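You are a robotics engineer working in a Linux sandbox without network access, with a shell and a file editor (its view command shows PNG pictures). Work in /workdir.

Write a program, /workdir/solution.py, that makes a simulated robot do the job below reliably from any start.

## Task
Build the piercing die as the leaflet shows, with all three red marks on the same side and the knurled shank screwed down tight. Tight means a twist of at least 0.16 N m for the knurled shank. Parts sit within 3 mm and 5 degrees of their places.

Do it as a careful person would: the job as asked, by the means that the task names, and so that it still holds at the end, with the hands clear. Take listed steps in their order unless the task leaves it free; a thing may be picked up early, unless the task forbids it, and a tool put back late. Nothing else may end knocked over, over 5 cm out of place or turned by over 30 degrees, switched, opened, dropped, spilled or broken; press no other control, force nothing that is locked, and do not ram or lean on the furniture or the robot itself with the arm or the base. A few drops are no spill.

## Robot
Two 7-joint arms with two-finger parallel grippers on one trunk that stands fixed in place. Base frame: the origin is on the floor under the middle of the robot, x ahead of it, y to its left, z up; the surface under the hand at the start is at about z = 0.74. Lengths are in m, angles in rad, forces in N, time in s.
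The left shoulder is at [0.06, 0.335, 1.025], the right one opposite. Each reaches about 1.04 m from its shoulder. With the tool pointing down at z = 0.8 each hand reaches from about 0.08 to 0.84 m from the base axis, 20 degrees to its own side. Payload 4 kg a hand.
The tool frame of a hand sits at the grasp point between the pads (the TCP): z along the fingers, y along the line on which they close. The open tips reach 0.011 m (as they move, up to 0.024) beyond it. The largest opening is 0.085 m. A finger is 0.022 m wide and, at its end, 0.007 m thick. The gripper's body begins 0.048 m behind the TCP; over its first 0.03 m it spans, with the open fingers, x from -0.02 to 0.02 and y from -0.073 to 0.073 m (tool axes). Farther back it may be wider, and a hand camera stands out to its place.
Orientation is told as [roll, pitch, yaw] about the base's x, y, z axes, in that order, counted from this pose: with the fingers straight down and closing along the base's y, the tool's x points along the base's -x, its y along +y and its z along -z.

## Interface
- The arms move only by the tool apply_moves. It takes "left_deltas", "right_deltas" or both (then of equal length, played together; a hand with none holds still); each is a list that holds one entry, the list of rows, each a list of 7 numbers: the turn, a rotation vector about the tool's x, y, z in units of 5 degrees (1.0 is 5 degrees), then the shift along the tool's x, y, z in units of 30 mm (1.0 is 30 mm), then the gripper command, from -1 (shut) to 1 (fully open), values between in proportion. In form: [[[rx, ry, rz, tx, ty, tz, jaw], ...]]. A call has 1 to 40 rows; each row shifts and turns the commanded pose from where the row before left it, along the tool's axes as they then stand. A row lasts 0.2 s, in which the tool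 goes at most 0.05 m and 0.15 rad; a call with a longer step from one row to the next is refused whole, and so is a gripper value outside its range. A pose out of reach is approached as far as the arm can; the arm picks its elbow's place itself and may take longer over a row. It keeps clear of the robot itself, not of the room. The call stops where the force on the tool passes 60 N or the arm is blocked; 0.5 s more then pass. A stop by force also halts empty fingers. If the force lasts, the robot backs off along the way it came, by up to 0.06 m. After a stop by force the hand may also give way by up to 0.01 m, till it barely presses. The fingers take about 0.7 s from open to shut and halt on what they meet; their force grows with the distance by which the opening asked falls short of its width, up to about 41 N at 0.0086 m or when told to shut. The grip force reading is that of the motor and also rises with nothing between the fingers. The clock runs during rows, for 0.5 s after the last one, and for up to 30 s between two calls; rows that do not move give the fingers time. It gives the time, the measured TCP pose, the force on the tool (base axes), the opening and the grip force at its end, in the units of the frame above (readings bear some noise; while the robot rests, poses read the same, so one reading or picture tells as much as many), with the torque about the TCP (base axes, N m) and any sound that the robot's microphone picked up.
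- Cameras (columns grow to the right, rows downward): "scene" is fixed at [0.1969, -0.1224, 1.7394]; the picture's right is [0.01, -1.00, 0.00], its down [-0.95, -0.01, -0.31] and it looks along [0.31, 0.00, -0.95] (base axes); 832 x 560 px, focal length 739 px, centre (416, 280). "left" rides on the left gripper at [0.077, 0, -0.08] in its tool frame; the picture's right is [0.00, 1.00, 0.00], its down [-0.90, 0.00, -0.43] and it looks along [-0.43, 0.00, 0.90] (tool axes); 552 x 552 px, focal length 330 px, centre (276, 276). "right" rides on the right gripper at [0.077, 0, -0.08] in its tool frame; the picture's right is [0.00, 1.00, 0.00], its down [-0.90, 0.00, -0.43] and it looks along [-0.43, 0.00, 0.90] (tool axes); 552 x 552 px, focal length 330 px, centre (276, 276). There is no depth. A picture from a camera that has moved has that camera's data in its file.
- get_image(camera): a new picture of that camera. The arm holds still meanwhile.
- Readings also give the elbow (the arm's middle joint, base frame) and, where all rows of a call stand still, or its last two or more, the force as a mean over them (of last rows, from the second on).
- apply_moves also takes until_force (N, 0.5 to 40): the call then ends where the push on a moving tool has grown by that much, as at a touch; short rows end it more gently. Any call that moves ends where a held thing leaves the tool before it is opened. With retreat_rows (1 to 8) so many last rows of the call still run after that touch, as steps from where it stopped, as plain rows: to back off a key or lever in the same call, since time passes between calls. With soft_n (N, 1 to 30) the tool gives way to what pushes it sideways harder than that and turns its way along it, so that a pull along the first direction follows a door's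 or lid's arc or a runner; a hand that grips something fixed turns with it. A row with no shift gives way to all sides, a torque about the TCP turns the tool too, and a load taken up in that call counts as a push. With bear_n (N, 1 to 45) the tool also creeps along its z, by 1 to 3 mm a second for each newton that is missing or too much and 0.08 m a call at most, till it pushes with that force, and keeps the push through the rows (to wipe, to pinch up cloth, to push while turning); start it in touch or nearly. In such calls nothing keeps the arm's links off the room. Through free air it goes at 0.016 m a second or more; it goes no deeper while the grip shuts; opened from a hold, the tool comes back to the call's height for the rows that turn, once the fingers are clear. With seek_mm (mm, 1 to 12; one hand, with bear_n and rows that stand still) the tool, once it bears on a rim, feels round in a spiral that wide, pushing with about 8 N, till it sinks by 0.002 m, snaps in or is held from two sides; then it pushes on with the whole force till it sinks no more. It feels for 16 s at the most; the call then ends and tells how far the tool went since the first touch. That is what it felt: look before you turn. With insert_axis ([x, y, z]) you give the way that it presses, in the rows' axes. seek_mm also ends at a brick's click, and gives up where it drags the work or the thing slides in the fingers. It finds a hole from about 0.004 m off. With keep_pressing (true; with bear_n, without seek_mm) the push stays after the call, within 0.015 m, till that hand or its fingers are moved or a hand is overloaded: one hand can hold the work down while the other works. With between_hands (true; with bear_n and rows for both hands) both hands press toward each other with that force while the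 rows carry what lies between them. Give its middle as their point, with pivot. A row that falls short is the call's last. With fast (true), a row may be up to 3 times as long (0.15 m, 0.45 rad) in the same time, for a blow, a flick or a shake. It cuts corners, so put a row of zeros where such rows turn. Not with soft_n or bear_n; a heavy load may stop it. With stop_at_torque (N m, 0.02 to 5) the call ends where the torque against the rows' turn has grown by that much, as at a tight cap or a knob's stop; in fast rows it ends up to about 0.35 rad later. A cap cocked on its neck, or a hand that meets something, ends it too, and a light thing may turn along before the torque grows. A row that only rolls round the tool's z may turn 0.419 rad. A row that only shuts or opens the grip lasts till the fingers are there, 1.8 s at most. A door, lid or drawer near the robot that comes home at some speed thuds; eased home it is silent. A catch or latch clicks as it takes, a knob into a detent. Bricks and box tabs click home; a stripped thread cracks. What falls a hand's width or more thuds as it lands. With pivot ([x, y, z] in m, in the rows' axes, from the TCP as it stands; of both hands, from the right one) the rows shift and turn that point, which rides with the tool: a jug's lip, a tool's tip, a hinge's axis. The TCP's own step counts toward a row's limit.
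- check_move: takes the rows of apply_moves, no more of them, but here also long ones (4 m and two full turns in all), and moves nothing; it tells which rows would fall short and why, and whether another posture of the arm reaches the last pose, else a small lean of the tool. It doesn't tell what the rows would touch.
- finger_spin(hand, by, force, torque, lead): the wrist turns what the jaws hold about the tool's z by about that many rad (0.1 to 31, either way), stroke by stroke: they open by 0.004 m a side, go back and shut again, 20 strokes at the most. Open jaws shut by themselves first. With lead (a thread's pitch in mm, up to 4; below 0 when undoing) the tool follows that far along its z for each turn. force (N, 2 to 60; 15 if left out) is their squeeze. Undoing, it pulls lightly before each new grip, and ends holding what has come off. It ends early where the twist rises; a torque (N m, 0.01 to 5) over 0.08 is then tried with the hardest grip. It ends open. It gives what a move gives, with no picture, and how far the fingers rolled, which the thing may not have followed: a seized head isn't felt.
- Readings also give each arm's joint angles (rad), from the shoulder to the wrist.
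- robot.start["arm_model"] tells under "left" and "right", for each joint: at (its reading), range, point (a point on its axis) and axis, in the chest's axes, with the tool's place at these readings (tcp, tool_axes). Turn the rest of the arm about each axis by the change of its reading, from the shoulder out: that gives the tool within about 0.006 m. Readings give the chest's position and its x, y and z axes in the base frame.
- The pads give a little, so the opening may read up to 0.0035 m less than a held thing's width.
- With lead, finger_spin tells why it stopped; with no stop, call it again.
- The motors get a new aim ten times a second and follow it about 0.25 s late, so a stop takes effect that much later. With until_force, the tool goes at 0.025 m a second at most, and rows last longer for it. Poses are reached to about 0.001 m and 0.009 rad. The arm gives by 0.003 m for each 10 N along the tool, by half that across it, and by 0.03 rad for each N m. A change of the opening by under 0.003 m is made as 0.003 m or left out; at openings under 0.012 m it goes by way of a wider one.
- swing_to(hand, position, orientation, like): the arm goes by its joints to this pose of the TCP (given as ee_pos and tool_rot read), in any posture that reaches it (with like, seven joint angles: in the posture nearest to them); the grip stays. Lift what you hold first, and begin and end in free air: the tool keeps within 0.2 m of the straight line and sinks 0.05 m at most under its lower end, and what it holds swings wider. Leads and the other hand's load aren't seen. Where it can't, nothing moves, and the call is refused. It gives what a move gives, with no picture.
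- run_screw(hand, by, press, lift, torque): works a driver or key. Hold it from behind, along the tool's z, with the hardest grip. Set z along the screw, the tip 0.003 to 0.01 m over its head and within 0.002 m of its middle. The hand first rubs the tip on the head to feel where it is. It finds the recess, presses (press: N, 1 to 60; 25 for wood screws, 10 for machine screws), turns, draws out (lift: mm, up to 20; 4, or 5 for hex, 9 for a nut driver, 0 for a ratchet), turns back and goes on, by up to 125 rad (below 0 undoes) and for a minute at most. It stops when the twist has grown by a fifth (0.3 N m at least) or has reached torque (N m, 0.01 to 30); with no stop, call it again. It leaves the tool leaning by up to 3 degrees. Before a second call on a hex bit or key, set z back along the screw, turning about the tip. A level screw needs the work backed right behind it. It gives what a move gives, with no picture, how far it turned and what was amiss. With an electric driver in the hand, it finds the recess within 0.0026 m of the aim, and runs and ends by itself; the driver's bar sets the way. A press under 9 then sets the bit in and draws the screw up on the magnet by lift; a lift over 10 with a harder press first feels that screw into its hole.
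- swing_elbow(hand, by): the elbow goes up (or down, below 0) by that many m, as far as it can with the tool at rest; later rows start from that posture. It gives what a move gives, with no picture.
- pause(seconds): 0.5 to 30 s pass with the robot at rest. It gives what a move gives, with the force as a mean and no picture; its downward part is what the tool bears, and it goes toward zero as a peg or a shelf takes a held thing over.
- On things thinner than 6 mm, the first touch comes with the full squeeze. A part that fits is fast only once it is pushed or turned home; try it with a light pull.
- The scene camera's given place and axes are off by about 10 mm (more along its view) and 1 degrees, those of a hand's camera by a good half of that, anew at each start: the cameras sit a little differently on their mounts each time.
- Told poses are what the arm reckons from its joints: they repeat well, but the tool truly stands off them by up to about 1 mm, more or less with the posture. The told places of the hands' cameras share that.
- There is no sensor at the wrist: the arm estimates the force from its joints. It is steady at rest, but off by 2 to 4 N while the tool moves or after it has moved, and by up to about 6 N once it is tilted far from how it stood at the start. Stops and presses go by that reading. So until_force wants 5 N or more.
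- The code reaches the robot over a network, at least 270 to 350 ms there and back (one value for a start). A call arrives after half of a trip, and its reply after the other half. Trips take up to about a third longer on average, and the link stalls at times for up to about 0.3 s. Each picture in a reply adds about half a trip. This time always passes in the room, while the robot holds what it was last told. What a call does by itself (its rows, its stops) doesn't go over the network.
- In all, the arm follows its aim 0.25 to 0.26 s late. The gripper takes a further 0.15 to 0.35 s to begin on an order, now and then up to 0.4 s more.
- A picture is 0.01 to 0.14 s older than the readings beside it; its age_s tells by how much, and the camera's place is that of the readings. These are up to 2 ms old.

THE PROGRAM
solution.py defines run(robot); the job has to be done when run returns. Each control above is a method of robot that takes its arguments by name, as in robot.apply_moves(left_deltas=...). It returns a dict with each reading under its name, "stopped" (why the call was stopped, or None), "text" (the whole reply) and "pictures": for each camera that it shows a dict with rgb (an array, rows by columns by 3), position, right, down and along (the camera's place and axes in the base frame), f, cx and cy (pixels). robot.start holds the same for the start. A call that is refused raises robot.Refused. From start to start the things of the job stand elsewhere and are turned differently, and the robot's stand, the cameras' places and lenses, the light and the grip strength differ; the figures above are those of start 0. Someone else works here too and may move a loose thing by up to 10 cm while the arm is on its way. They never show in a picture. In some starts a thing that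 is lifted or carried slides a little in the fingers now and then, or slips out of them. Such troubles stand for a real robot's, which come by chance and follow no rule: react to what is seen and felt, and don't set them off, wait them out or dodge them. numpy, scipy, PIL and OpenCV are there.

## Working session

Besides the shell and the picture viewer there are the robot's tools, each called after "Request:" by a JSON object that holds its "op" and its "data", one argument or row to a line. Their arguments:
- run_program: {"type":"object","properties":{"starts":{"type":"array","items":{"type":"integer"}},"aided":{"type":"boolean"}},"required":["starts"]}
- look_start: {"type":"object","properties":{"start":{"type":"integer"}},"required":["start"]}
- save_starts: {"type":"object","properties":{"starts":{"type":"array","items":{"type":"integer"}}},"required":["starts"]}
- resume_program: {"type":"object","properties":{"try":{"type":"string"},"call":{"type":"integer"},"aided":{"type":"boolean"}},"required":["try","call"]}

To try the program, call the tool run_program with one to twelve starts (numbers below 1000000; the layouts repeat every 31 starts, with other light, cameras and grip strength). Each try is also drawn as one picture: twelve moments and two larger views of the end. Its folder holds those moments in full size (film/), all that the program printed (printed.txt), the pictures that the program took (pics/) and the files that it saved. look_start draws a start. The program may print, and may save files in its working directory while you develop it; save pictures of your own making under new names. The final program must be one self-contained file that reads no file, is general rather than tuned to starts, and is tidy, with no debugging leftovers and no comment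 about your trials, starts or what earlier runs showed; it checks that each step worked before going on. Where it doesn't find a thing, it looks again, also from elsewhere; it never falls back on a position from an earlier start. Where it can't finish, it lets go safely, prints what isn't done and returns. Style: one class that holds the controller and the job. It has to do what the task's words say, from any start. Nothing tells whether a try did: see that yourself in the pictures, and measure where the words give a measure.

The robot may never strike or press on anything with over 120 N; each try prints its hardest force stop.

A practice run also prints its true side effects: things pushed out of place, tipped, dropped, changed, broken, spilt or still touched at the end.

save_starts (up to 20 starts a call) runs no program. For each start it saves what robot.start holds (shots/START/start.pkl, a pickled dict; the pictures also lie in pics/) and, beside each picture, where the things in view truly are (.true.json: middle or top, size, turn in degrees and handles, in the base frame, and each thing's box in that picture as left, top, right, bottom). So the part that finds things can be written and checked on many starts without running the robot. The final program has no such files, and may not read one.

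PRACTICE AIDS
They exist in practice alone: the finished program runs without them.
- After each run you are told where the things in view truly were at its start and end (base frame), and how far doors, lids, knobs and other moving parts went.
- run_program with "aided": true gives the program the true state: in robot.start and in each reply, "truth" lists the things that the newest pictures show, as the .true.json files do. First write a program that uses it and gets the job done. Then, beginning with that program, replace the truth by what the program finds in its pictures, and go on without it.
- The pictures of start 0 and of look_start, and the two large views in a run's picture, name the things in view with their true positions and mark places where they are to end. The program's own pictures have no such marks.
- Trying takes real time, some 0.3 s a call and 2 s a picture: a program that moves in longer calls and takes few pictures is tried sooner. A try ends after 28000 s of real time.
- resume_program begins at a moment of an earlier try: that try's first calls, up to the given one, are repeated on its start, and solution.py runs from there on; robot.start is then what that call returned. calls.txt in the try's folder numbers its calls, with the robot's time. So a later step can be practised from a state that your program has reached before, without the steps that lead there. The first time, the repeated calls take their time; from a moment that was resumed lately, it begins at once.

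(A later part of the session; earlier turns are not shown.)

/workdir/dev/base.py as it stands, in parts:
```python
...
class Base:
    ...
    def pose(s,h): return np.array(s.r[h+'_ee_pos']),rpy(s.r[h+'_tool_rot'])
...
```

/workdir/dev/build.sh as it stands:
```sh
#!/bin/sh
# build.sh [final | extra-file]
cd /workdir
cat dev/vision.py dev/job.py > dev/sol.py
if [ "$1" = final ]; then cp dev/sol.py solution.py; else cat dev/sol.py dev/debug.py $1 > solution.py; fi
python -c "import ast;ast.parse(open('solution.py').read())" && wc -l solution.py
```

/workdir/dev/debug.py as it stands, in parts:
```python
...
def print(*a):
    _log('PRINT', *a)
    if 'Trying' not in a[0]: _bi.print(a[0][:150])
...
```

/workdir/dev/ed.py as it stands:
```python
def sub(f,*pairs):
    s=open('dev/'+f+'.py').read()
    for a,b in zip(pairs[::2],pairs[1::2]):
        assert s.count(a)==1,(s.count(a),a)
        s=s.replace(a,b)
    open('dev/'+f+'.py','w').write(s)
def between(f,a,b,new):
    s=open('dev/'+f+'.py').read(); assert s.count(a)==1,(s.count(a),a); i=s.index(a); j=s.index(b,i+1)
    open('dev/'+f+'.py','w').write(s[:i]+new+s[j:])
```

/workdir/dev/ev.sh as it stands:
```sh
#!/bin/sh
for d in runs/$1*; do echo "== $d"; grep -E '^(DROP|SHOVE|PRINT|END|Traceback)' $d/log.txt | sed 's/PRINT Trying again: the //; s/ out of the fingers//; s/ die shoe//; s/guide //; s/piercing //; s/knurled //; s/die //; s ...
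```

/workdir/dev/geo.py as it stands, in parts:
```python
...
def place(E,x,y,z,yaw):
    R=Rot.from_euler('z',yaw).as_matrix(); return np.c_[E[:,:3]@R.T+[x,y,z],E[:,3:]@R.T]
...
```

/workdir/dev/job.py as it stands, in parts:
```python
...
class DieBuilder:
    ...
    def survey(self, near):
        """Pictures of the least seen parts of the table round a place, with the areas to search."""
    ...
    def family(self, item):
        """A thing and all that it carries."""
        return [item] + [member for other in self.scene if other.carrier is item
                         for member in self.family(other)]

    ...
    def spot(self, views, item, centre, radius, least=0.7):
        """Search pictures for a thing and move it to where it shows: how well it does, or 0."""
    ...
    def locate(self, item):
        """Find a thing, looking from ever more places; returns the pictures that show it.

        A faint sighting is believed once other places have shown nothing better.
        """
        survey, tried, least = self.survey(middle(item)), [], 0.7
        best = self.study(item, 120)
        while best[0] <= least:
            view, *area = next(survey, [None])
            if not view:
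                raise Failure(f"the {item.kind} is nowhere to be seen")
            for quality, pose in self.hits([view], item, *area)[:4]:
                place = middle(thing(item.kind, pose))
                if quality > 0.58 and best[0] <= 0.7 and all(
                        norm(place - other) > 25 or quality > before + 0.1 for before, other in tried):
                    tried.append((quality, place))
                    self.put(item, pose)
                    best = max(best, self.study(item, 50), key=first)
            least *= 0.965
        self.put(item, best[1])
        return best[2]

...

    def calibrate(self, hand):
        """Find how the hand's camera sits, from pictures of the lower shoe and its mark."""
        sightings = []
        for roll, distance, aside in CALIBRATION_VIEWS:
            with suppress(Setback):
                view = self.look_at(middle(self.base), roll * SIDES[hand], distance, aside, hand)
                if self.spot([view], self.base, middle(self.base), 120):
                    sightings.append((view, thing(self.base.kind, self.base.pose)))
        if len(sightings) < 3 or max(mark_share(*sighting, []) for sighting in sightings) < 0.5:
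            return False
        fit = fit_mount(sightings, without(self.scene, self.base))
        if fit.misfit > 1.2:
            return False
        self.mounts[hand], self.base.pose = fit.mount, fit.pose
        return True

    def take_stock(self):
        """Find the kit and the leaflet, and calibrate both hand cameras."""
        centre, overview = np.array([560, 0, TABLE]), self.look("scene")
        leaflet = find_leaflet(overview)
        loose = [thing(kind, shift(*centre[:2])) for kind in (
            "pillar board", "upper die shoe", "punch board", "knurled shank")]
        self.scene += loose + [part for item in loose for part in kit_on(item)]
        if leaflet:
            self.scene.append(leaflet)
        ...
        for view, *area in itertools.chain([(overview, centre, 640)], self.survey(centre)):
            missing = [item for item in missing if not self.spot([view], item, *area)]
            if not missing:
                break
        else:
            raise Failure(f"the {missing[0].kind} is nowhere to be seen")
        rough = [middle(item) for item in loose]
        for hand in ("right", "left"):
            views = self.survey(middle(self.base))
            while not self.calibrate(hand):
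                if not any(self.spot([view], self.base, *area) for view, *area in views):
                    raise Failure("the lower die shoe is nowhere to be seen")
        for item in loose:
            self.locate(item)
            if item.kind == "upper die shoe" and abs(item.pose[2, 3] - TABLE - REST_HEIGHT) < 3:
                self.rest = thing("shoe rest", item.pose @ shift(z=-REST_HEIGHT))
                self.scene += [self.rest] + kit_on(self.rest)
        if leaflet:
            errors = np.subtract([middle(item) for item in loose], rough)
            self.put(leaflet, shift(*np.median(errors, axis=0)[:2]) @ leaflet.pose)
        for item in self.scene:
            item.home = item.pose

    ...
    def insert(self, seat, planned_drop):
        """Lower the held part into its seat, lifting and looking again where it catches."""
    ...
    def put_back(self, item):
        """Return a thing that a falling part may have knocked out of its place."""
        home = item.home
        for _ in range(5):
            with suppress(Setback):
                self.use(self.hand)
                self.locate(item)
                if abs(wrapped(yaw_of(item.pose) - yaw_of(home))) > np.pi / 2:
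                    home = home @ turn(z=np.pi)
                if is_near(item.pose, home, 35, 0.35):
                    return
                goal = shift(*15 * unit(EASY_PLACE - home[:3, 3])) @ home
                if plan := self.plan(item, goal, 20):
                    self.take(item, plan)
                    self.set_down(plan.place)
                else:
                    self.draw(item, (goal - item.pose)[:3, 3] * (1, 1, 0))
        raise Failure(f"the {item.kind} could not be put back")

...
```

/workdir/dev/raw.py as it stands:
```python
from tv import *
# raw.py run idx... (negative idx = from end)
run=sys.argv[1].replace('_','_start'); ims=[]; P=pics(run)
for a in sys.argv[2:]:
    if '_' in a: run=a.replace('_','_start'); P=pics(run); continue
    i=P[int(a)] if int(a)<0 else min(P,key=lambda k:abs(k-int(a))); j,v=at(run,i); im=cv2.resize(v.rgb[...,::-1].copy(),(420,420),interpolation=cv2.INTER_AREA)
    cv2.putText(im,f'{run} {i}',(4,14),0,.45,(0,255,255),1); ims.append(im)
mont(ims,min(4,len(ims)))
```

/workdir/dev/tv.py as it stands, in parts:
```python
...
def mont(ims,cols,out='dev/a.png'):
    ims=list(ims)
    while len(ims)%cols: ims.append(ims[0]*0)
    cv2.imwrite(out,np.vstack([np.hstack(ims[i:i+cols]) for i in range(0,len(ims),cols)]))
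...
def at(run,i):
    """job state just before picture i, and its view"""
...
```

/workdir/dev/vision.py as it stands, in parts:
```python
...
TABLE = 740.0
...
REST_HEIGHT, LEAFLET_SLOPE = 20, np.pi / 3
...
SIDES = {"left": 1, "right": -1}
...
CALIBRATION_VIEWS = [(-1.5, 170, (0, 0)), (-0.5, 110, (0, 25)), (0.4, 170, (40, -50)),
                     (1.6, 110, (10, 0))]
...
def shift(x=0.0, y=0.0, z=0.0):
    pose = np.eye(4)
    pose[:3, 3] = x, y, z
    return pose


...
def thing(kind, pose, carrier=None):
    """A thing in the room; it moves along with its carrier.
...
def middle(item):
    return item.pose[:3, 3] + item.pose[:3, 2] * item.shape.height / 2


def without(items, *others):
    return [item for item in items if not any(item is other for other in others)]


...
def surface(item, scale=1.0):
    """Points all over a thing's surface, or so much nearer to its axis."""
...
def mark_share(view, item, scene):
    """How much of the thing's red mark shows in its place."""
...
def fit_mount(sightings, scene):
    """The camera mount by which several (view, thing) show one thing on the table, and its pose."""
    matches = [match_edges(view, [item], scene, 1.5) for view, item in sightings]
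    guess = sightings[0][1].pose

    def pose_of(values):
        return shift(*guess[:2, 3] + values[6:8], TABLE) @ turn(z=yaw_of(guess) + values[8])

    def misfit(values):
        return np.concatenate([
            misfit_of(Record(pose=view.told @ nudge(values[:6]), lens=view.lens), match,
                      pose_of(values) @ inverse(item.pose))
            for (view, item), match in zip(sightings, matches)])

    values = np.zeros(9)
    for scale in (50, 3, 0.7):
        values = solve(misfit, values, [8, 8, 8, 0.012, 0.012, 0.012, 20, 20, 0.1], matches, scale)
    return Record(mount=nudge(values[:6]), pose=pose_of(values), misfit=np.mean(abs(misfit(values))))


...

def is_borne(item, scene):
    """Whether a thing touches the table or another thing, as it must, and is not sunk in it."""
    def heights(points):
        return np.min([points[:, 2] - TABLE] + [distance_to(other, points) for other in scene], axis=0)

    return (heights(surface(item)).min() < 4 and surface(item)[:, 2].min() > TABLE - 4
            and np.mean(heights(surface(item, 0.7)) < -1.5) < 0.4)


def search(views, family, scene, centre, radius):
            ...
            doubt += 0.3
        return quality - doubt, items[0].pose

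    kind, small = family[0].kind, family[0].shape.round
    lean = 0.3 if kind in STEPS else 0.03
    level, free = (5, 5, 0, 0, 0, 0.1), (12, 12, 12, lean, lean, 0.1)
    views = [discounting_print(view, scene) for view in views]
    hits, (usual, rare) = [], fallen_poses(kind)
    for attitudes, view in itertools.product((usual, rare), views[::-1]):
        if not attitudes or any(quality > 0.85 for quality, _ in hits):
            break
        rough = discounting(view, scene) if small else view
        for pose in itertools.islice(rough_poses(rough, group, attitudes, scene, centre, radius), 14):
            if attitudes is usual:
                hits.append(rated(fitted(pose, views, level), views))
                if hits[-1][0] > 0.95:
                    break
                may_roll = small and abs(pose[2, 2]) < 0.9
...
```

```bash
cd /workdir; sh dev/ev.sh 025; head -70 runs/025_start64/log.txt | cut -c1-220
```

```text
== runs/025_start62
PRINT The is built and the shank is tight.|END t 727.6 cpu 86|

== runs/025_start63
2 shank slipped.|PRINT The is built and the shank is tight.|END t 917.4 cpu 171|

== runs/025_start64
PRINT Giving up: the lower is nowhere to be seen. Steps not done: bloc|END t 642.9 cpu 112|

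== runs/025_start65
SHOVE upper [916.1 115.3 774.3] t93.8 y-13.1 [-136. -50. 0.]|PRINT The is built and the shank is tight.|END t 1040.2 cpu 263|

== runs/025_start66
PRINT The is built and the shank is tight.|END t 712.1 cpu 79|

== runs/025_start67
PRINT The is built and the shank is tight.|END t 834.0 cpu 139|

== runs/025_start68
PRINT The is built and the shank is tight.|END t 758.9 cpu 77|

== runs/025_start69
PRINT The is built and the shank is tight.|END t 754.5 cpu 82|

== runs/025_start70
PRINT The is built and the shank is tight.|END t 715.5 cpu 81|

== runs/025_start71
PRINT The is built and the shank is tight.|END t 716.9 cpu 82|

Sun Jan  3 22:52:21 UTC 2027
   #1 t7 swing_to {'hand': 'left', 'position': [0.4, 0.45, 1.03], 'orientation': [0, 0, 3.141592653589793], 'like': [0.3, 0.15, 0, 1.85, 0, 1.15, 0.3]} left [0.3997, 0.45, 1.0301] F [0.9, -1.8, 0.5] w 0.0852 
   #3 t16 swing_to {'hand': 'right', 'position': [0.4, -0.45, 1.03], 'orientation': [0, 0, 3.141592653589793], 'like': [-0.3, 0.15, 0, 1.85, 0, 1.15, 0.3]} right [0.3994, -0.45, 1.0297] F [1.0, -0.4, -0.8] w 0.0852 
   pic 5 scene trace 5
  spot lower die shoe 0.9500000016318932 [575.5 -89.7 778. ] t1.1 y0.3  q [0.95] 1.6s
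  spot pillar board 0.9315009936221765 [670.  159.7 770.8] t0.1 y-32.6  q [0.93] 3.6s
  spot upper die shoe 0.9509122560509237 [724.9 -92.4 769.8] t0.0 y-2.7  q [0.95] 1.7s
  spot punch board 0.8963054800002329 [ 515.5 -334.8  773.7] t0.0 y15.4  q [0.9] 4.5s
  spot knurled shank 0.9542587227184454 [ 771.1 -390.2  768.8] t0.0 y-0.0  q [0.95] 6.0s
   pic 7 right trace 7
  spot lower die shoe 1.0000000029743288 [ 582.1 -101.1  754. ] t0.0 y0.4  q [1.0] 0.5s
   pic 9 right trace 9
  spot lower die shoe 0.9881898791458577 [ 580.5 -102.1  754. ] t0.0 y0.4  q [0.99] 0.5s
   pic 11 right trace 11
  spot lower die shoe 0.9863307105332444 [ 578.6 -102.4  754. ] t0.0 y0.3  q [0.99] 0.5s
   pic 13 right trace 13
  spot lower die shoe 0.9827281082625936 [ 578.7 -100.3  754. ] t0.0 y0.4  q [0.98] 0.6s
  mount [ 0.7  0.5 -0.3] [ 6.2 -9.4  3.5] [ 580.  -100.6  740. ] 0.0000 misfit 0.46
   pic 17 left trace 17
  spot lower die shoe 0.9500000029125168 [584.8 -89.8 727. ] t1.2 y0.7  q [0.95] 1.3s
   pic 19 left trace 19
  spot lower die shoe 0.0 [584.8 -89.8 727. ] t1.2 y0.7  q [0.33] 1.2s
   pic 21 left trace 21
  spot lower die shoe 0.9052551548349083 [ 567.9 -102.4  725.8] t0.9 y0.6  q [0.91] 1.2s
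   pic 23 left trace 23
  spot lower die shoe 0.0 [ 567.9 -102.4  725.8] t0.9 y0.6  q [0.32] 1.2s
   pic 26 right trace 26
  spot lower die shoe 0.9927286708120331 [ 579.8 -100.5  754. ] t0.0 y-0.0  q [0.99] 0.5s
   pic 29 left trace 29
  spot lower die shoe 0.9500000008939526 [584.7 -89.6 726.9] t1.2 y0.6  q [0.95] 1.1s
   pic 31 left trace 31
  spot lower die shoe 0.0 [584.7 -89.6 726.9] t1.2 y0.6  q [0.33] 1.2s
   pic 33 left trace 33
  spot lower die shoe 0.905243183345408 [ 568.1 -102.5  725.8] t0.7 y0.6  q [0.91] 1.2s
   pic 35 left trace 35
  spot lower die shoe 0.0 [ 568.1 -102.5  725.8] t0.7 y0.6  q [0.34] 1.2s
   pic 37 left trace 37
  spot lower die shoe 0.9279769297779142 [570.2 -90.8 728. ] t0.4 y0.4  q [0.93] 1.1s
   pic 39 left trace 39
  spot lower die shoe 0.9500000001159135 [584.6 -89.9 726.8] t1.3 y0.6  q [0.95] 1.2s
   pic 41 left trace 41
  spot lower die shoe 0.0 [584.6 -89.9 726.8] t1.3 y0.6  q [0.32] 1.4s
   pic 43 left trace 43
  spot lower die shoe 0.9053085965615231 [ 567.9 -102.2  725.8] t0.8 y0.6  q [0.91] 1.1s
   pic 45 left trace 45
  spot lower die shoe 0.0 [ 567.9 -102.2  725.8] t0.8 y0.6  q [0.32] 1.2s
   pic 48 right trace 48
  spot lower die shoe 0.9803059429945749 [ 579.9 -100.6  754. ] t0.0 y-0.0  q [0.98] 0.5s
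   pic 51 left trace 51
  spot lower die shoe 0.9500000035942007 [584.5 -90.1 726.6] t1.2 y0.6  q [0.95] 1.2s
   pic 53 left trace 53
  spot lower die shoe 0.0 [584.5 -90.1 726.6] t1.2 y0.6  q [0.31] 1.2s
   pic 55 left trace 55
  spot lower die shoe 0.9052218313125433 [ 568.  -102.2  725.9] t0.7 y0.6  q [0.91] 1.3s
   pic 57 left trace 57
  spot lower die shoe 0.0 [ 568.  -102.2  725.9] t0.7 y0.6  q [0.32] 1.3s
   pic 59 left trace 59
  spot lower die shoe 0.9296294659984543 [585.  -95.2 726.4] t1.9 y0.7  q [0.93] 1.2s
   pic 61 left trace 61
  spot lower die shoe 0.931841205142701 [584.5 -90.1 726.6] t1.1 y0.6  q [0.93] 1.0s
   pic 63 left trace 63
  spot lower die shoe 0.0 [584.5 -90.1 726.6] t1.1 y0.6  q [0.32] 1.1s
   pic 65 left trace 65
  spot lower die shoe 0.9126605178207928 [ 568.  -102.4  725.8] t0.8 y0.6  q [0.91] 1.2s
   pic 67 left trace 67
  spot lower die shoe 0.0 [ 568.  -102.4  725.8] t0.8 y0.6  q [0.32] 1.2s
   pic 70 right trace 70
  spot lower die shoe 0.8880000000000002 [579.6 -99.9 754. ] t0.0 y0.3  q [0.89] 0.8s
   pic 73 left trace 73
  spot lower die shoe 0.9500000030819362 [584.6 -89.7 726.9] t1.1 y0.6  q [0.95] 1.2s
   pic 75 left trace 75
```

View /workdir/runs/025_start64/film.png

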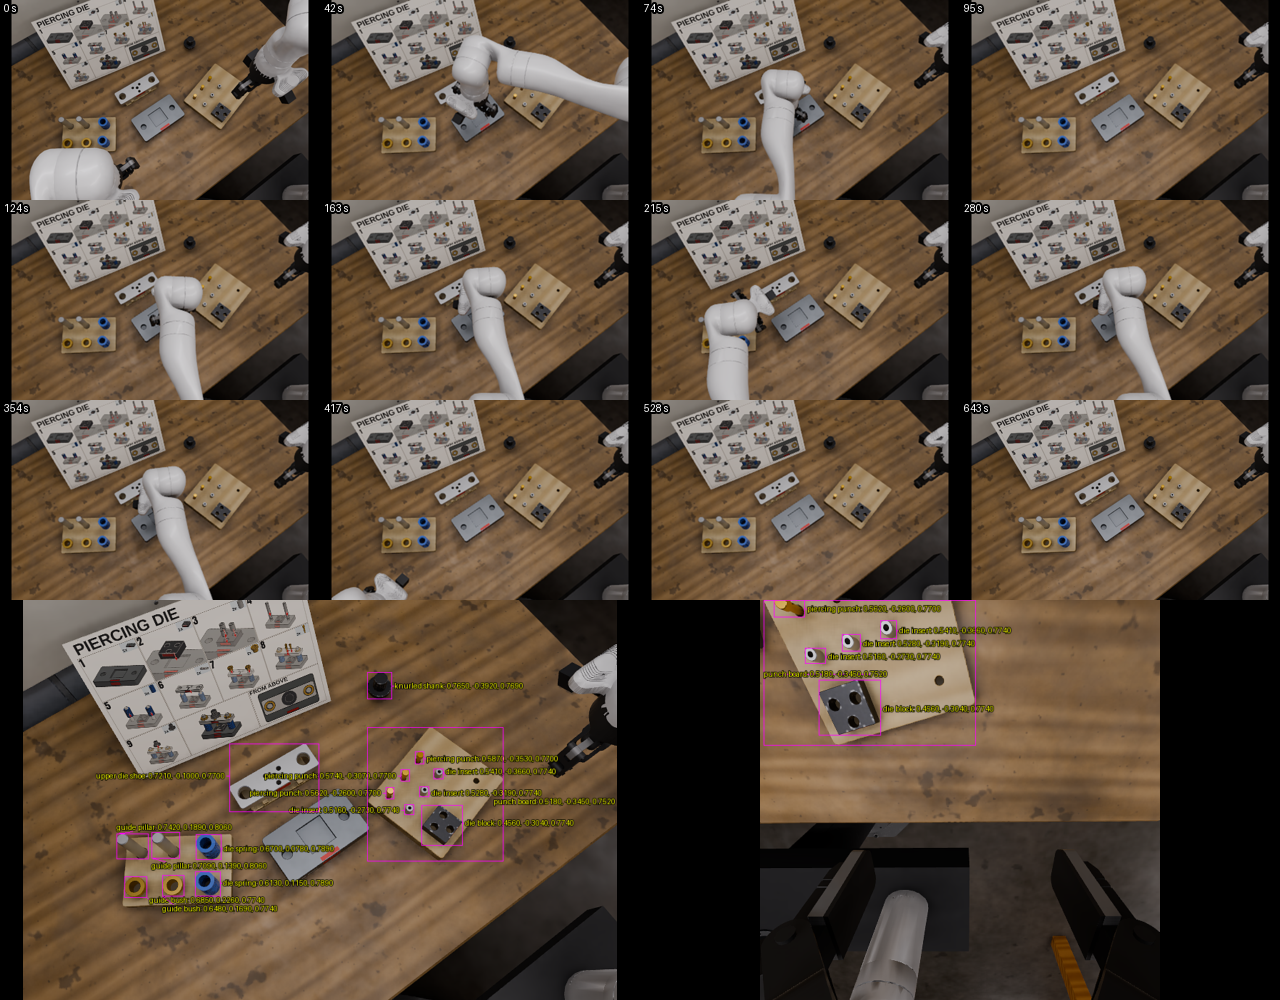

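```bash
cd /workdir; cat runs/*/log.txt | grep -E '^ +mount' | python -c "
import sys,re,numpy as np
A=[]
for l in sys.stdin:
    m=re.findall(r'\[([^\]]*)\]',l); A.append(np.r_[np.fromstring(m[0],sep=' '),np.fromstring(m[1],sep=' '),float(l.split()[-1])])
A=np.array(A); print(len(A)); print(A.std(0).round(1)); print(abs(A).max(0)); print(np.sort(A[:,2]))"; grep -h -A1 'pic 5 scene' runs/*/log.txt | grep spot | awk '{print}' | cut -c1-100 | tail -50; python dev/raw.py 025_64 17 19 21 23
```

```text
147
[3.4 3.5 6.9 6.9 6.3 6.7 0. ]
[ 9.1  12.   19.1  21.9  20.7  22.4   0.79]
[-19.1 -17.  -16.9 -16.4 -15.3 -15.1 -13.4 -11.6 -10.9  -9.8  -9.8  -9.6
  -9.6  -9.6  -9.5  -9.4  -9.4  -9.   -8.9  -8.9  -8.5  -8.4  -7.3  -7.3
  -7.1  -6.4  -5.8  -5.7  -5.7  -5.5  -5.4  -5.3  -4.8  -4.8  -4.6  -4.2
  -3.9  -3.7  -3.6  -3.5  -3.4  -2.9  -2.7  -2.5  -2.4  -2.2  -2.1  -2.
  -1.8  -1.8  -1.7  -1.5  -1.4  -1.4  -1.2  -1.1  -0.9  -0.8  -0.8  -0.8
  -0.7  -0.7  -0.7  -0.6  -0.6  -0.6  -0.5  -0.4  -0.3  -0.2   0.    0.
   0.    0.2   0.5   0.6   0.6   0.6   0.8   0.8   1.    1.    1.    1.1
   1.1   1.4   1.5   1.5   1.7   1.9   2.    2.    2.1   2.4   2.4   2.5
   2.5   2.5   2.6   2.7   2.8   2.9   3.4   3.5   3.7   3.9   4.    4.1
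   4.4   4.6   4.7   4.8   4.9   4.9   5.    5.1   5.1   5.3   6.    6.2
   6.3   6.3   6.4   6.4   7.2   7.4   8.4   8.6   8.7   8.9   9.1   9.1
   9.3   9.3   9.5   9.5   9.6  10.9  11.2  11.2  11.4  11.6  11.6  11.8
  13.7  14.4  14.5]
  spot lower die shoe True [643.  -35.8 754. ] t0.0 y0.5  q [0.94] 1.9s
  spot lower die shoe False [ 0.  0. 14.] t0.0 y0.0  q [0] 1.1s
  spot lower die shoe True [526.3 -47.1 754. ] t0.0 y0.6  q [0.99] 1.0s
  spot lower die shoe False [ 0.  0. 14.] t0.0 y0.0  q [0.3] 2.0s
  spot lower die shoe True [612.  -73.1 754. ] t0.0 y0.7  q [0.95] 1.2s
  spot lower die shoe True [637.    8.5 754. ] t0.0 y-0.9  q [1.0] 1.0s
  spot lower die shoe True [540.   30.2 754. ] t0.0 y-0.3  q [0.97] 1.1s
  spot lower die shoe True [514.6 101.  754. ] t0.0 y0.5  q [1.0] 1.1s
  spot lower die shoe True [579.2 -43.2 754. ] t0.0 y0.2  q [1.0] 1.1s
  spot lower die shoe True [640.4 -51.7 754. ] t0.0 y-0.6  q [1.0] 1.1s
  spot lower die shoe 0.9504332849606525 [612.1 -73.  754. ] t0.0 y0.7  q [0.95] 1.5s
  spot lower die shoe 0.9684681189795871 [540.   30.2 754. ] t0.0 y-0.3  q [0.97] 0.8s
  spot lower die shoe 0.9999999984081774 [514.6 101.  754. ] t0.0 y0.5  q [1.0] 0.9s
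  spot lower die shoe 1.0000000011050354 [640.4 -51.7 754. ] t0.0 y-0.6  q [1.0] 0.9s
  spot lower die shoe 0.9945370013934719 [594.  -55.7 754. ] t0.0 y0.0  q [0.99] 0.9s
  spot lower die shoe 0.8938836678941221 [583.7 -38.7 754. ] t0.0 y-0.5  q [0.89] 1.9s
  spot lower die shoe 0.9588135994940616 [636.5   6.9 754. ] t0.0 y0.9  q [0.96] 1.0s
  spot lower die shoe 0.8928853500370357 [678.6  75.  751.9] t1.5 y0.4  q [0.89] 2.0s
  spot lower die shoe 0.9734271252718235 [571.2  34.  754. ] t0.0 y-0.4  q [0.97] 1.0s
  spot lower die shoe 0.935559560731153 [671.3  -8.2 754. ] t0.0 y0.1  q [0.94] 2.0s
  spot lower die shoe 0.9663276999566806 [528.3  97.5 754. ] t0.0 y-0.1  q [0.97] 1.1s
  spot lower die shoe 0.9769663341094634 [675.2 -75.8 754. ] t0.0 y0.7  q [0.98] 0.9s
  spot lower die shoe 0.0 [ 0.  0. 14.] t0.0 y0.0  q [0.51] 1.7s
  spot lower die shoe 0.9628167534456378 [ 664.9 -106.5  754. ] t0.0 y-0.4  q [0.96] 0.9s
  spot lower die shoe 0.9999999989249118 [ 598.1 -109.4  754. ] t0.0 y1.3  q [1.0] 0.8s
  spot lower die shoe 0.0 [ 0.  0. 14.] t0.0 y0.0  q [0.49] 1.5s
  spot lower die shoe 0.0 [ 0.  0. 14.] t0.0 y0.0  q [0.56] 1.6s
  spot lower die shoe 0.8558414928347198 [621.2 -63.5 767.4] t1.0 y-0.5  q [0.86] 1.7s
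  spot lower die shoe 0.7205233328852468 [541.  -57.2 754. ] t0.0 y0.3  q [0.72] 1.6s
  spot lower die shoe 0.9611906994856354 [592.5  10.3 754. ] t0.0 y0.6  q [0.96] 0.7s
  spot lower die shoe 0.9999999972121767 [ 598.1 -109.3  754. ] t0.0 y1.3  q [1.0] 1.2s
  spot lower die shoe 0.9622691828274623 [587.9 -40.7 754. ] t0.0 y0.4  q [0.96] 1.1s
  spot lower die shoe 0.9680379501060236 [569.3 -24.3 754. ] t0.0 y0.6  q [0.97] 1.1s
  spot lower die shoe 0.9776907888329212 [623.2 -56.1 754. ] t0.0 y1.2  q [0.98] 1.1s
  spot lower die shoe 0.0 [ 0.  0. 14.] t0.0 y0.0  q [0.39] 2.0s
  spot lower die shoe 0.9693945925165489 [631.5  12.5 754. ] t0.0 y-0.1  q [0.97] 1.1s
  spot lower die shoe 0.0 [ 0.  0. 14.] t0.0 y0.0  q [0.38] 2.0s
  spot lower die shoe 0.999999999792529 [533.2 109.6 754. ] t0.0 y-0.4  q [1.0] 1.1s
  spot lower die shoe 0.9315074027371362 [584.4   4.8 754. ] t0.0 y0.0  q [0.93] 2.0s
  spot lower die shoe 0.9883156730582892 [543.8 -60.7 754. ] t0.0 y-1.1  q [0.99] 1.2s
  spot lower die shoe 0.8389761717521099 [ 522.2 -115.6  754. ] t0.0 y-0.1  q [0.84] 1.7s
  spot lower die shoe 0.0 [ 0.  0. 14.] t0.0 y0.0  q [0.47] 1.6s
  spot lower die shoe 0.9500000016318932 [575.5 -89.7 778. ] t1.1 y0.3  q [0.95] 1.6s
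  spot lower die shoe 0.0 [ 0.  0. 14.] t0.0 y0.0  q [0.47] 1.4s
  spot lower die shoe 0.9350775044083506 [519.2 -54.3 773.7] t0.2 y-0.3  q [0.94] 1.9s
  spot lower die shoe 0.0 [ 0.  0. 14.] t0.0 y0.0  q [0.34] 1.5s
  spot lower die shoe 1.0000000003468812 [683.2 106.6 754. ] t0.0 y0.1  q [1.0] 1.0s
  spot lower die shoe 0.9999999989501427 [619.1 -37.3 754. ] t0.0 y-0.1  q [1.0] 0.9s
  spot lower die shoe 0.9592367879164636 [580.3  58.2 754. ] t0.0 y-0.4  q [0.96] 0.9s
  spot lower die shoe 1.0000000027264506 [532.5 -44.6 754. ] t0.0 y-1.2  q [1.0] 0.9s
```

View /workdir/dev/a.png

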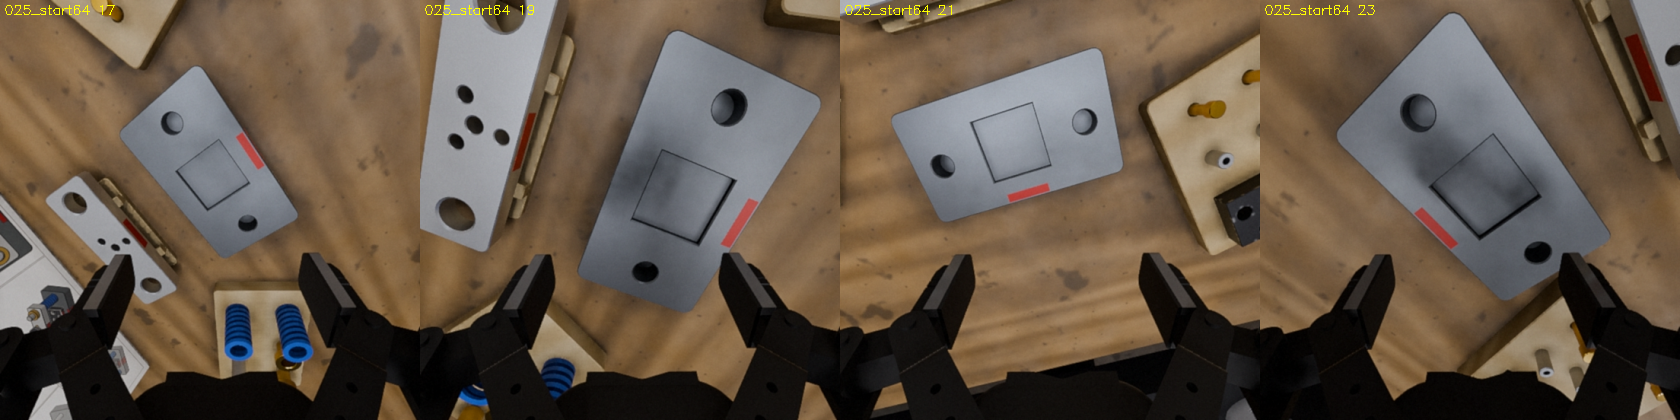

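```bash
cd /workdir; for s in 65 67; do head -24 runs/025_start$s/log.txt | cut -c1-150 | tail -22; done; sed -n 40,80p dev/tv.py; cat > dev/t24.py <<'E'
import sys; sys.path.insert(0,'dev')
from tv import *
ims=[]
for s in (65,67):
    j,v=at(f'025_start{s}',5); ims.append(v.rgb[...,::-1])
mont(ims,2)
E
python dev/t24.py
```

```text
   pic 5 scene trace 5
  spot lower die shoe 0.0 [ 0.  0. 14.] t0.0 y0.0  q [0.47] 1.4s
  spot pillar board 0.0 [560.    0.    9.8] t0.0 y0.0  q [0] 1.4s
  spot upper die shoe 0.0 [560.    0.    9.8] t0.0 y0.0  q [0.51] 21.5s
  spot punch board 0.8552429706218432 [ 699.3 -270.   756.1] t1.6 y6.8  q [0.86] 3.4s
  spot knurled shank 0.8509777810153892 [ 565.4 -293.2  768.8] t0.0 y-0.0  q [0.85] 5.2s
   pic 7 right trace 7
  spot lower die shoe 0.9523050451712676 [631.2   7.3 754. ] t0.0 y0.0  q [0.95] 0.5s
  spot pillar board 0.0 [560.    0.    9.8] t0.0 y0.0  q [0] 0.8s
  spot upper die shoe 0.0 [560.    0.    9.8] t0.0 y0.0  q [0.29] 12.9s
   pic 10 left trace 10
  spot pillar board 0.8192895834516571 [565.7 267.7 755.7] t0.5 y25.3  q [0.82] 3.4s
  spot upper die shoe 0.7526286974314831 [565.7 332.9 781.1] t89.8 y46.2  q [0.75] 12.6s
   pic 13 right trace 13
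  spot lower die shoe 0.9410627984798683 [625.    5.5 752. ] t0.6 y-0.1  q [0.94] 1.3s
   pic 15 right trace 15
  spot lower die shoe 0.948063791119641 [630.3   7.6 754. ] t0.0 y-0.1  q [0.95] 1.3s
   pic 17 right trace 17
  spot lower die shoe 0.9127081021537912 [635.2   3.5 751.9] t0.6 y-0.1  q [0.91] 1.1s
   pic 19 right trace 19
  spot lower die shoe 0.9001624573924277 [634.3  -3.4 751.7] t0.6 y-0.1  q [0.9] 1.2s
  mount [3.  6.5 1.1] [ 1.  -2.9 -4.5] [629.4   0.8 740. ] 0.0022 misfit 0.47
   pic 5 scene trace 5
  spot lower die shoe 0.0 [ 0.  0. 14.] t0.0 y0.0  q [0.34] 1.5s
  spot pillar board 0.8662977464915355 [584.3 116.9 745.3] t0.7 y12.6  q [0.87] 1.7s
  spot upper die shoe 0.0 [560.    0.    9.8] t0.0 y0.0  q [0.53] 21.4s
  spot punch board 0.0 [560.    0.   11.8] t0.0 y0.0  q [0] 1.4s
  spot knurled shank 0.0 [560.    0.   28.8] t0.0 y0.0  q [0] 7.1s
   pic 7 right trace 7
  spot lower die shoe 0.9878937497913621 [578.9 -96.3 754. ] t0.0 y-0.1  q [0.99] 0.5s
  spot upper die shoe 1.0000000017347754 [ 688.8 -117.7  769.8] t0.0 y-1.8  q [1.0] 1.1s
  spot punch board 0.0 [560.    0.   11.8] t0.0 y0.0  q [0.24] 3.4s
  spot knurled shank 0.0 [560.    0.   28.8] t0.0 y0.0  q [0.64] 7.4s
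   pic 10 left trace 10
  spot punch board 0.0 [560.    0.   11.8] t0.0 y0.0  q [0.24] 3.7s
  spot knurled shank 0.0 [560.    0.   28.8] t0.0 y0.0  q [0.38] 7.3s
   pic 12 left trace 12
  spot punch board 0.0 [560.    0.   11.8] t0.0 y0.0  q [0] 0.9s
  spot knurled shank 0.0 [560.    0.   28.8] t0.0 y0.0  q [0.4] 6.4s
   pic 15 right trace 15
  spot punch board 0.0 [560.    0.   11.8] t0.0 y0.0  q [0.21] 3.3s
  spot knurled shank 0.9620887042942509 [ 440.8 -255.4  768.8] t0.0 y-0.0  q [0.96] 2.4s
   pic 17 right trace 17
  spot punch board 0.0 [560.    0.   11.8] t0.0 y0.0  q [0.29] 3.4s
    return j,v
def pics(run): return [i for i,t in enumerate(trace(run)) if t[0]=='get_image']
def zoom(v,items,scene,centre,half=70,size=440,label='',raw=False):
    c=np.clip(project(v,np.array([centre]))[0],0,830).astype(int); sc=size/(2*half+1)
    im=cv2.getRectSubPix(v.rgb[...,::-1].copy(),(2*half+1,)*2,tuple(map(float,c))); im=(255*(im/255.)**.75).astype(np.uint8)
    im=cv2.resize(im,(size,size),interpolation=cv2.INTER_CUBIC)
    for it in ([] if raw else items):
        m=match_edges(v,[it],scene,1.25)
        if m:
            for u,s in zip((project(v,m.points)-c+half+.5)*sc,m.strength): cv2.circle(im,(int(u[0]),int(u[1])),1,(0,255,0) if s>.5 else (0,0,255),-1)
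    cv2.putText(im,label,(4,14),0,.45,(0,255,255),1); return im
```

View /workdir/dev/a.png

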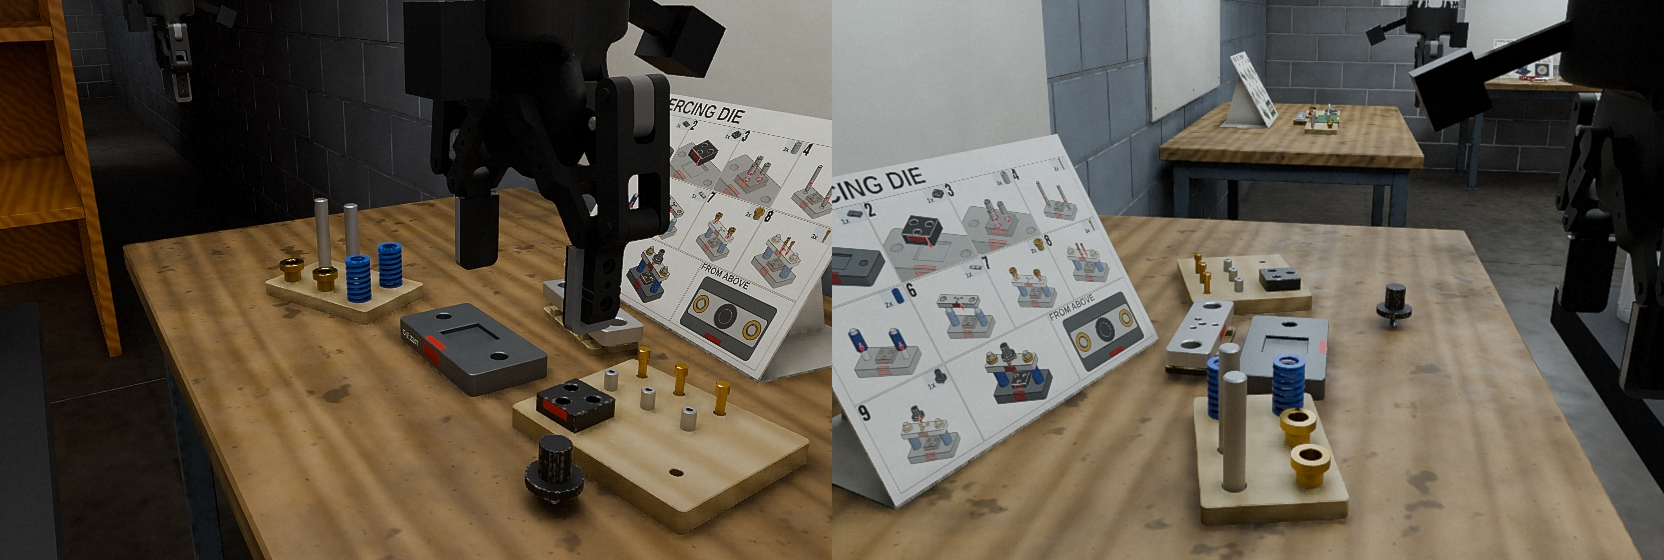

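```bash
cd /workdir; grep -nE 'upper|SHOVE|PRINT|mount' runs/025_start65/log.txt | cut -c1-170; grep -B3 -A3 SHOVE runs/025_start65/log.txt | cut -c1-250;  sed -n 24,60p runs/025_start67/log.txt | cut -c1-120
```

```text
6:  spot upper die shoe 0.0 [560.    0.    9.8] t0.0 y0.0  q [0.51] 21.5s
12:  spot upper die shoe 0.0 [560.    0.    9.8] t0.0 y0.0  q [0.29] 12.9s
15:  spot upper die shoe 0.7526286974314831 [565.7 332.9 781.1] t89.8 y46.2  q [0.75] 12.6s
24:  mount [3.  6.5 1.1] [ 1.  -2.9 -4.5] [629.4   0.8 740. ] 0.0022 misfit 0.47
33:  mount [-4.3 -5.4  0.6] [ 8.6 14.5 -6.7] [ 6.294e+02 -7.000e-01  7.400e+02] 0.0045 misfit 0.50
39:  spot upper die shoe 0.0 [565.7 332.9 781.1] t89.8 y46.2  q [0.36] 16.6s
43:  spot upper die shoe 0.0 [600.5 220.9 784.1] t88.5 y-7.7  q [0.27] 10.9s
47:  spot upper die shoe 0.0 [541.5 260.1 769.8] t0.0 y-153.3  q [0.28] 10.9s
57:  spot upper die shoe 0.5818549482154272 [916.1 115.3 774.3] t93.8 y-13.1  q [0.58] 9.8s
163:  plan upper die shoe None q [] 0.2s
164:  plan upper die shoe None q [] 0.2s
167:SHOVE upper die shoe [916.1 115.3 774.3] t93.8 y-13.1 [-136.  -50.    0.]
170:  track upper die shoe False [ 6.294e+02 -3.000e-01  8.358e+02] t0.0 y0.2  q [0.13, 0.13] 0.1s
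171:  spot upper die shoe 0.6854381949975039 [800.9 -10.6 769.8] t0.0 y-10.8  q [0.69] 19.5s
175:  track upper die shoe False [ 6.294e+02 -3.000e-01  8.358e+02] t0.0 y0.2  q [0.0, 0.0] 0.0s
176:  spot upper die shoe 0.6871532113985652 [800.4 -10.4 769.8] t0.0 y-10.8  q [0.69] 9.4s
178:  plan == upper die shoe t673 right cost 3.30 grip 1.24 w57/77 | lean 20 roll 1.0 str 702 bend 0.9 | lean 20 roll 1.1 str 566 bend 0.6 q [] 0.3s
182:  track upper die shoe True [801.   -9.4 769.8] t0.0 y-11.1  q [0.95] 0.0s
189:  standing_proud upper die shoe -0.4 off [-0.   0.  -0.4] [-0.   0.  -1.1]  q [0.95] 0.0s
225:  track upper die shoe True [629.9   0.9 835.8] t0.0 y0.2  q [0.98] 0.0s
229:  track upper die shoe True [629.8   0.9 835.8] t0.0 y0.4  q [0.99] 0.0s
238:  track upper die shoe True [630.    1.4 835.8] t0.0 y0.3  q [0.98] 0.0s
242:  track upper die shoe True [629.8   1.  835.8] t0.0 y0.3  q [0.96] 0.0s
251:  track upper die shoe True [6.302e+02 7.000e-01 8.358e+02] t0.0 y0.2  q [0.99] 0.0s
255:  track upper die shoe True [6.303e+02 6.000e-01 8.358e+02] t0.0 y0.3  q [0.94] 0.0s
264:  track upper die shoe True [630.    1.  835.8] t0.0 y0.3  q [0.95] 0.0s
268:  track upper die shoe True [630.4   1.2 835.8] t0.0 y0.1  q [0.94] 0.0s
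272:  track upper die shoe True [6.307e+02 3.000e-01 8.358e+02] t0.0 y0.1  q [0.94] 0.0s
278:  track upper die shoe True [ 6.304e+02 -2.000e-01  8.358e+02] t0.0 y0.0  q [0.94] 0.0s
284:  track upper die shoe True [ 6.289e+02 -3.000e-01  8.358e+02] t0.0 y0.6  q [0.97] 0.0s
286:PRINT The die is built and the shank is tight.
  plan upper die shoe None q [] 0.2s
   #181 t616 apply_moves {'until_force': 10} left [0.9718, 0.1456, 0.8159] F [-0.7, 2.3, 4.6] w 0.0 
   #182 t625 apply_moves {'until_force': 35} left [0.8277, 0.092, 0.8157] F [0.7, 0.7, 1.2] w 0.0 
SHOVE upper die shoe [916.1 115.3 774.3] t93.8 y-13.1 [-136.  -50.    0.]
   pic 186 left trace 186
   pic 188 left trace 188
  track upper die shoe False [ 6.294e+02 -3.000e-01  8.358e+02] t0.0 y0.2  q [0.13, 0.13] 0.1s
  spot punch board 0.0 [560.    0.   11.8] t0.0 y0.0  q [0.29] 3.4s
   pic 19 right trace 19
  spot punch board 0.9309529757338082 [ 673.9 -362.3  754. ] t0.6 y18.5  q [0.93] 3.5s
   pic 21 right trace 21
  spot lower die shoe 0.933206764907455 [575.  -98.4 756.2] t0.7 y-0.2  q [0.93] 1.0s
   pic 23 right trace 23
  spot lower die shoe 0.9002939822802867 [579.3 -95.5 756. ] t0.3 y-0.2  q [0.9] 1.3s
   pic 25 right trace 25
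  spot lower die shoe 0.9500000007131228 [583.4 -96.8 755.5] t1.2 y-0.2  q [0.95] 1.2s
   pic 27 right trace 27
  spot lower die shoe 0.9140172462198503 [ 584.5 -102.9  755.7] t0.7 y-0.2  q [0.91] 1.3s
  mount [1.9 4.3 3.7] [ 7.9  7.8 -2.2] [ 579.8 -100.5  740. ] 0.0018 misfit 0.42
   pic 31 left trace 31
  spot lower die shoe 0.9500000039740986 [ 576.1 -105.8  744.2] t0.8 y0.1  q [0.95] 1.0s
   pic 33 left trace 33
  spot lower die shoe 0.9039186131452128 [ 582.7 -107.1  744.6] t1.0 y0.1  q [0.9] 1.1s
   pic 35 left trace 35
  spot lower die shoe 0.9056450610061427 [ 586.1 -103.4  744. ] t0.6 y0.2  q [0.91] 1.1s
   pic 37 left trace 37
  spot lower die shoe 0.9304302465301689 [584.5 -95.5 744.4] t0.5 y0.1  q [0.93] 1.2s
  mount [ 1.1 12.  -5.7] [ 8.  -5.1 -3.9] [ 579.7 -100.5  740. ] 0.0038 misfit 0.42
   pic 39 left trace 39
   pic 41 left trace 41
  spot pillar board 0.9688772244082844 [585.3 122.1 749.9] t0.0 y13.0  q [0.97] 1.1s
   pic 44 right trace 44
   pic 46 right trace 46
  spot upper die shoe 0.693232953622259 [ 689.3 -122.1  769.8] t0.0 y-1.6  q [0.69] 20.3s
   pic 48 right trace 48
   pic 50 right trace 50
   pic 52 right trace 52
  spot upper die shoe 0.687097395492809 [ 689.3 -122.2  769.8] t0.0 y-1.6  q [0.69] 11.0s
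   pic 54 right trace 54
   pic 56 right trace 56
  spot punch board 0.9530740697407885 [ 671.8 -365.7  751.8] t0.0 y18.6  q [0.95] 1.1s
   pic 58 right trace 58
   pic 60 right trace 60
  spot knurled shank 0.933451832490448 [ 436.8 -255.5  768.8] t0.0 y-0.0  q [0.93] 3.2s
```

```bash
cd /workdir; cat > dev/e.py <<'E'
import sys; sys.path.insert(0,'dev')
from ed import *
between('job','    def calibrate(self, hand):','    def take_stock','''    def calibrate(self, hand, guess):
        """Find how the hand's camera sits, from pictures of the lower shoe and its mark.

        The guess is how far along its view it sits from its told place. False if that fails.
        """
        self.mounts[hand], sightings = shift(z=guess), []
        for roll, distance, aside in CALIBRATION_VIEWS:
            with suppress(Setback):
                view = self.look_at(middle(self.base), roll * SIDES[hand], distance, aside, hand)
                if self.spot([view], self.base, middle(self.base), 120):
                    sightings.append((view, thing(self.base.kind, self.base.pose)))
                    fit = fit_mount(sightings, without(self.scene, self.base))
                    self.mounts[hand], self.base.pose = fit.mount, fit.pose
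        marked = any(mark_share(*sighting, []) >= 0.5 for sighting in sightings)
        if len(sightings) >= 3 and marked and fit.misfit < 1.2:
            return True
        self.mounts[hand] = np.eye(4)
        return False

''')
sub('job','''            views = self.survey(middle(self.base))
            while not self.calibrate(hand):
''','''            views, guesses = self.survey(middle(self.base)), itertools.cycle((0, -25, 25))
            while not self.calibrate(hand, next(guesses)):
''',
'''        A faint sighting is believed once other places have shown nothing better.
''','''        A faint sighting is believed once other places have shown nothing better,
        and sooner if the thing may have fallen behind another.
''',
'''            least *= 0.965
''','''            least *= 0.965 if item.doubted else 0.992
''',
'''            if item.kind == "upper die shoe" and abs(item.pose[2, 3] - TABLE - REST_HEIGHT) < 3:
''','''            if is_on_rest(item):
''',
'''        home = item.home
        for _ in range(5):
''','''        home, item.doubted = item.home, True
        for _ in range(5):
''')
sub('vision','''def is_borne(item, scene):
''','''def is_on_rest(item):
    """Whether a thing is the upper shoe, lying as high as on the rest that it hides."""
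    return item.kind == "upper die shoe" and abs(item.pose[2, 3] - TABLE - REST_HEIGHT) < 3


def is_borne(item, scene):
''',
'''    return (heights(surface(item)).min() < 4 and surface(item)[:, 2].min() > TABLE - 4
            and np.mean(heights(surface(item, 0.7)) < -1.5) < 0.4)
''','''    touches = heights(surface(item)).min() < 4 or is_on_rest(item) and item.last_held is None
    return (touches and surface(item)[:, 2].min() > TABLE - 4
            and np.mean(heights(surface(item, 0.7)) < -1.5) < 0.4)
''',
'''    for attitudes, view in itertools.product((usual, rare), views[::-1]):
''','''    for attitudes, view in itertools.product((usual, rare if family[0].doubted else []), views[::-1]):
''',
'[8, 8, 8, 0.012,','[8, 8, 12, 0.012,')
E
python dev/e.py && sh dev/build.sh; cat > dev/t25.py <<'E'
import sys; sys.path.insert(0,'dev')
from tv import *
run='025_start64'
for extra in (0,-10,-20,35,60):
  for guess in (0,-25,25):
    j,_=at(run,17); it=iter((17,19,21,23))
    def look_at(*a):
        k,v=at(run,next(it)); v.told=v.told@shift(z=-extra); v.pose=v.told@j.mounts['left']; return v
    j.look_at=look_at
    ok=j.calibrate('left',guess); print(extra,guess,ok,j.mounts['left'][:3,3].round(1),j.base.pose[:3,3].round(1))
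    if ok: break
E
python dev/t25.py; grep -c . runs/025*/log.txt | head -0; grep -h 'spot upper' runs/025_start6[2368]/log.txt | cut -c1-100
```

```text
1872 solution.py
0 0 True [ -3.3   4.1 -29.2] [ 579.1 -100.9  740. ]
-10 0 False [0. 0. 0.] [ 580.  -100.6  740. ]
-10 -25 True [ -3.3   4.  -39.2] [ 579.1 -100.9  740. ]
-20 0 False [0. 0. 0.] [ 580.  -100.6  740. ]
-20 -25 True [ -3.4   4.1 -49.3] [ 579.1 -100.9  740. ]
35 0 True [-3.4  4.1  5.7] [ 579.1 -100.9  740. ]
60 0 True [-3.4  4.1 30.7] [ 579.1 -100.9  740. ]
  spot upper die shoe 0.8715612263488323 [666.2 -44.7 749.8] t0.0 y-23.2  q [0.87] 2.8s
  spot upper die shoe 0.6715772203833774 [667.1 -50.6 769.8] t0.0 y-23.1  q [0.67] 20.3s
  spot upper die shoe 0.6825250097167064 [667.2 -50.4 769.8] t0.0 y-23.1  q [0.68] 11.0s
  spot upper die shoe 0.0 [560.    0.    9.8] t0.0 y0.0  q [0.51] 25.3s
  spot upper die shoe 0.0 [560.    0.    9.8] t0.0 y0.0  q [0.41] 14.4s
  spot upper die shoe 0.9709167610200362 [720.  182.  769.8] t0.0 y1.7  q [0.97] 0.9s
  spot upper die shoe 0.6797936685274955 [720.5 182.9 769.8] t0.0 y2.5  q [0.68] 18.2s
  spot upper die shoe 0.676467995378984 [720.5 182.9 769.8] t0.0 y2.5  q [0.68] 10.2s
  spot upper die shoe 0.9866360015676503 [681.  -29.9 769.8] t0.0 y-6.2  q [0.99] 1.8s
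  spot upper die shoe 0.6864314161840444 [682.8 -25.9 769.8] t0.0 y-5.8  q [0.69] 21.2s
  spot upper die shoe 0.6936720850318665 [682.6 -25.7 769.8] t0.0 y-5.9  q [0.69] 10.2s
  spot upper die shoe 0.999999999089952 [845.6 129.3 749.8] t0.0 y-7.8  q [1.0] 1.9s
  spot upper die shoe 0.6786533803372818 [837.8 119.1 769.8] t0.0 y-7.8  q [0.68] 19.5s
  spot upper die shoe 0.6808118412625592 [837.8 119.1 769.8] t0.0 y-7.8  q [0.68] 11.3s
```

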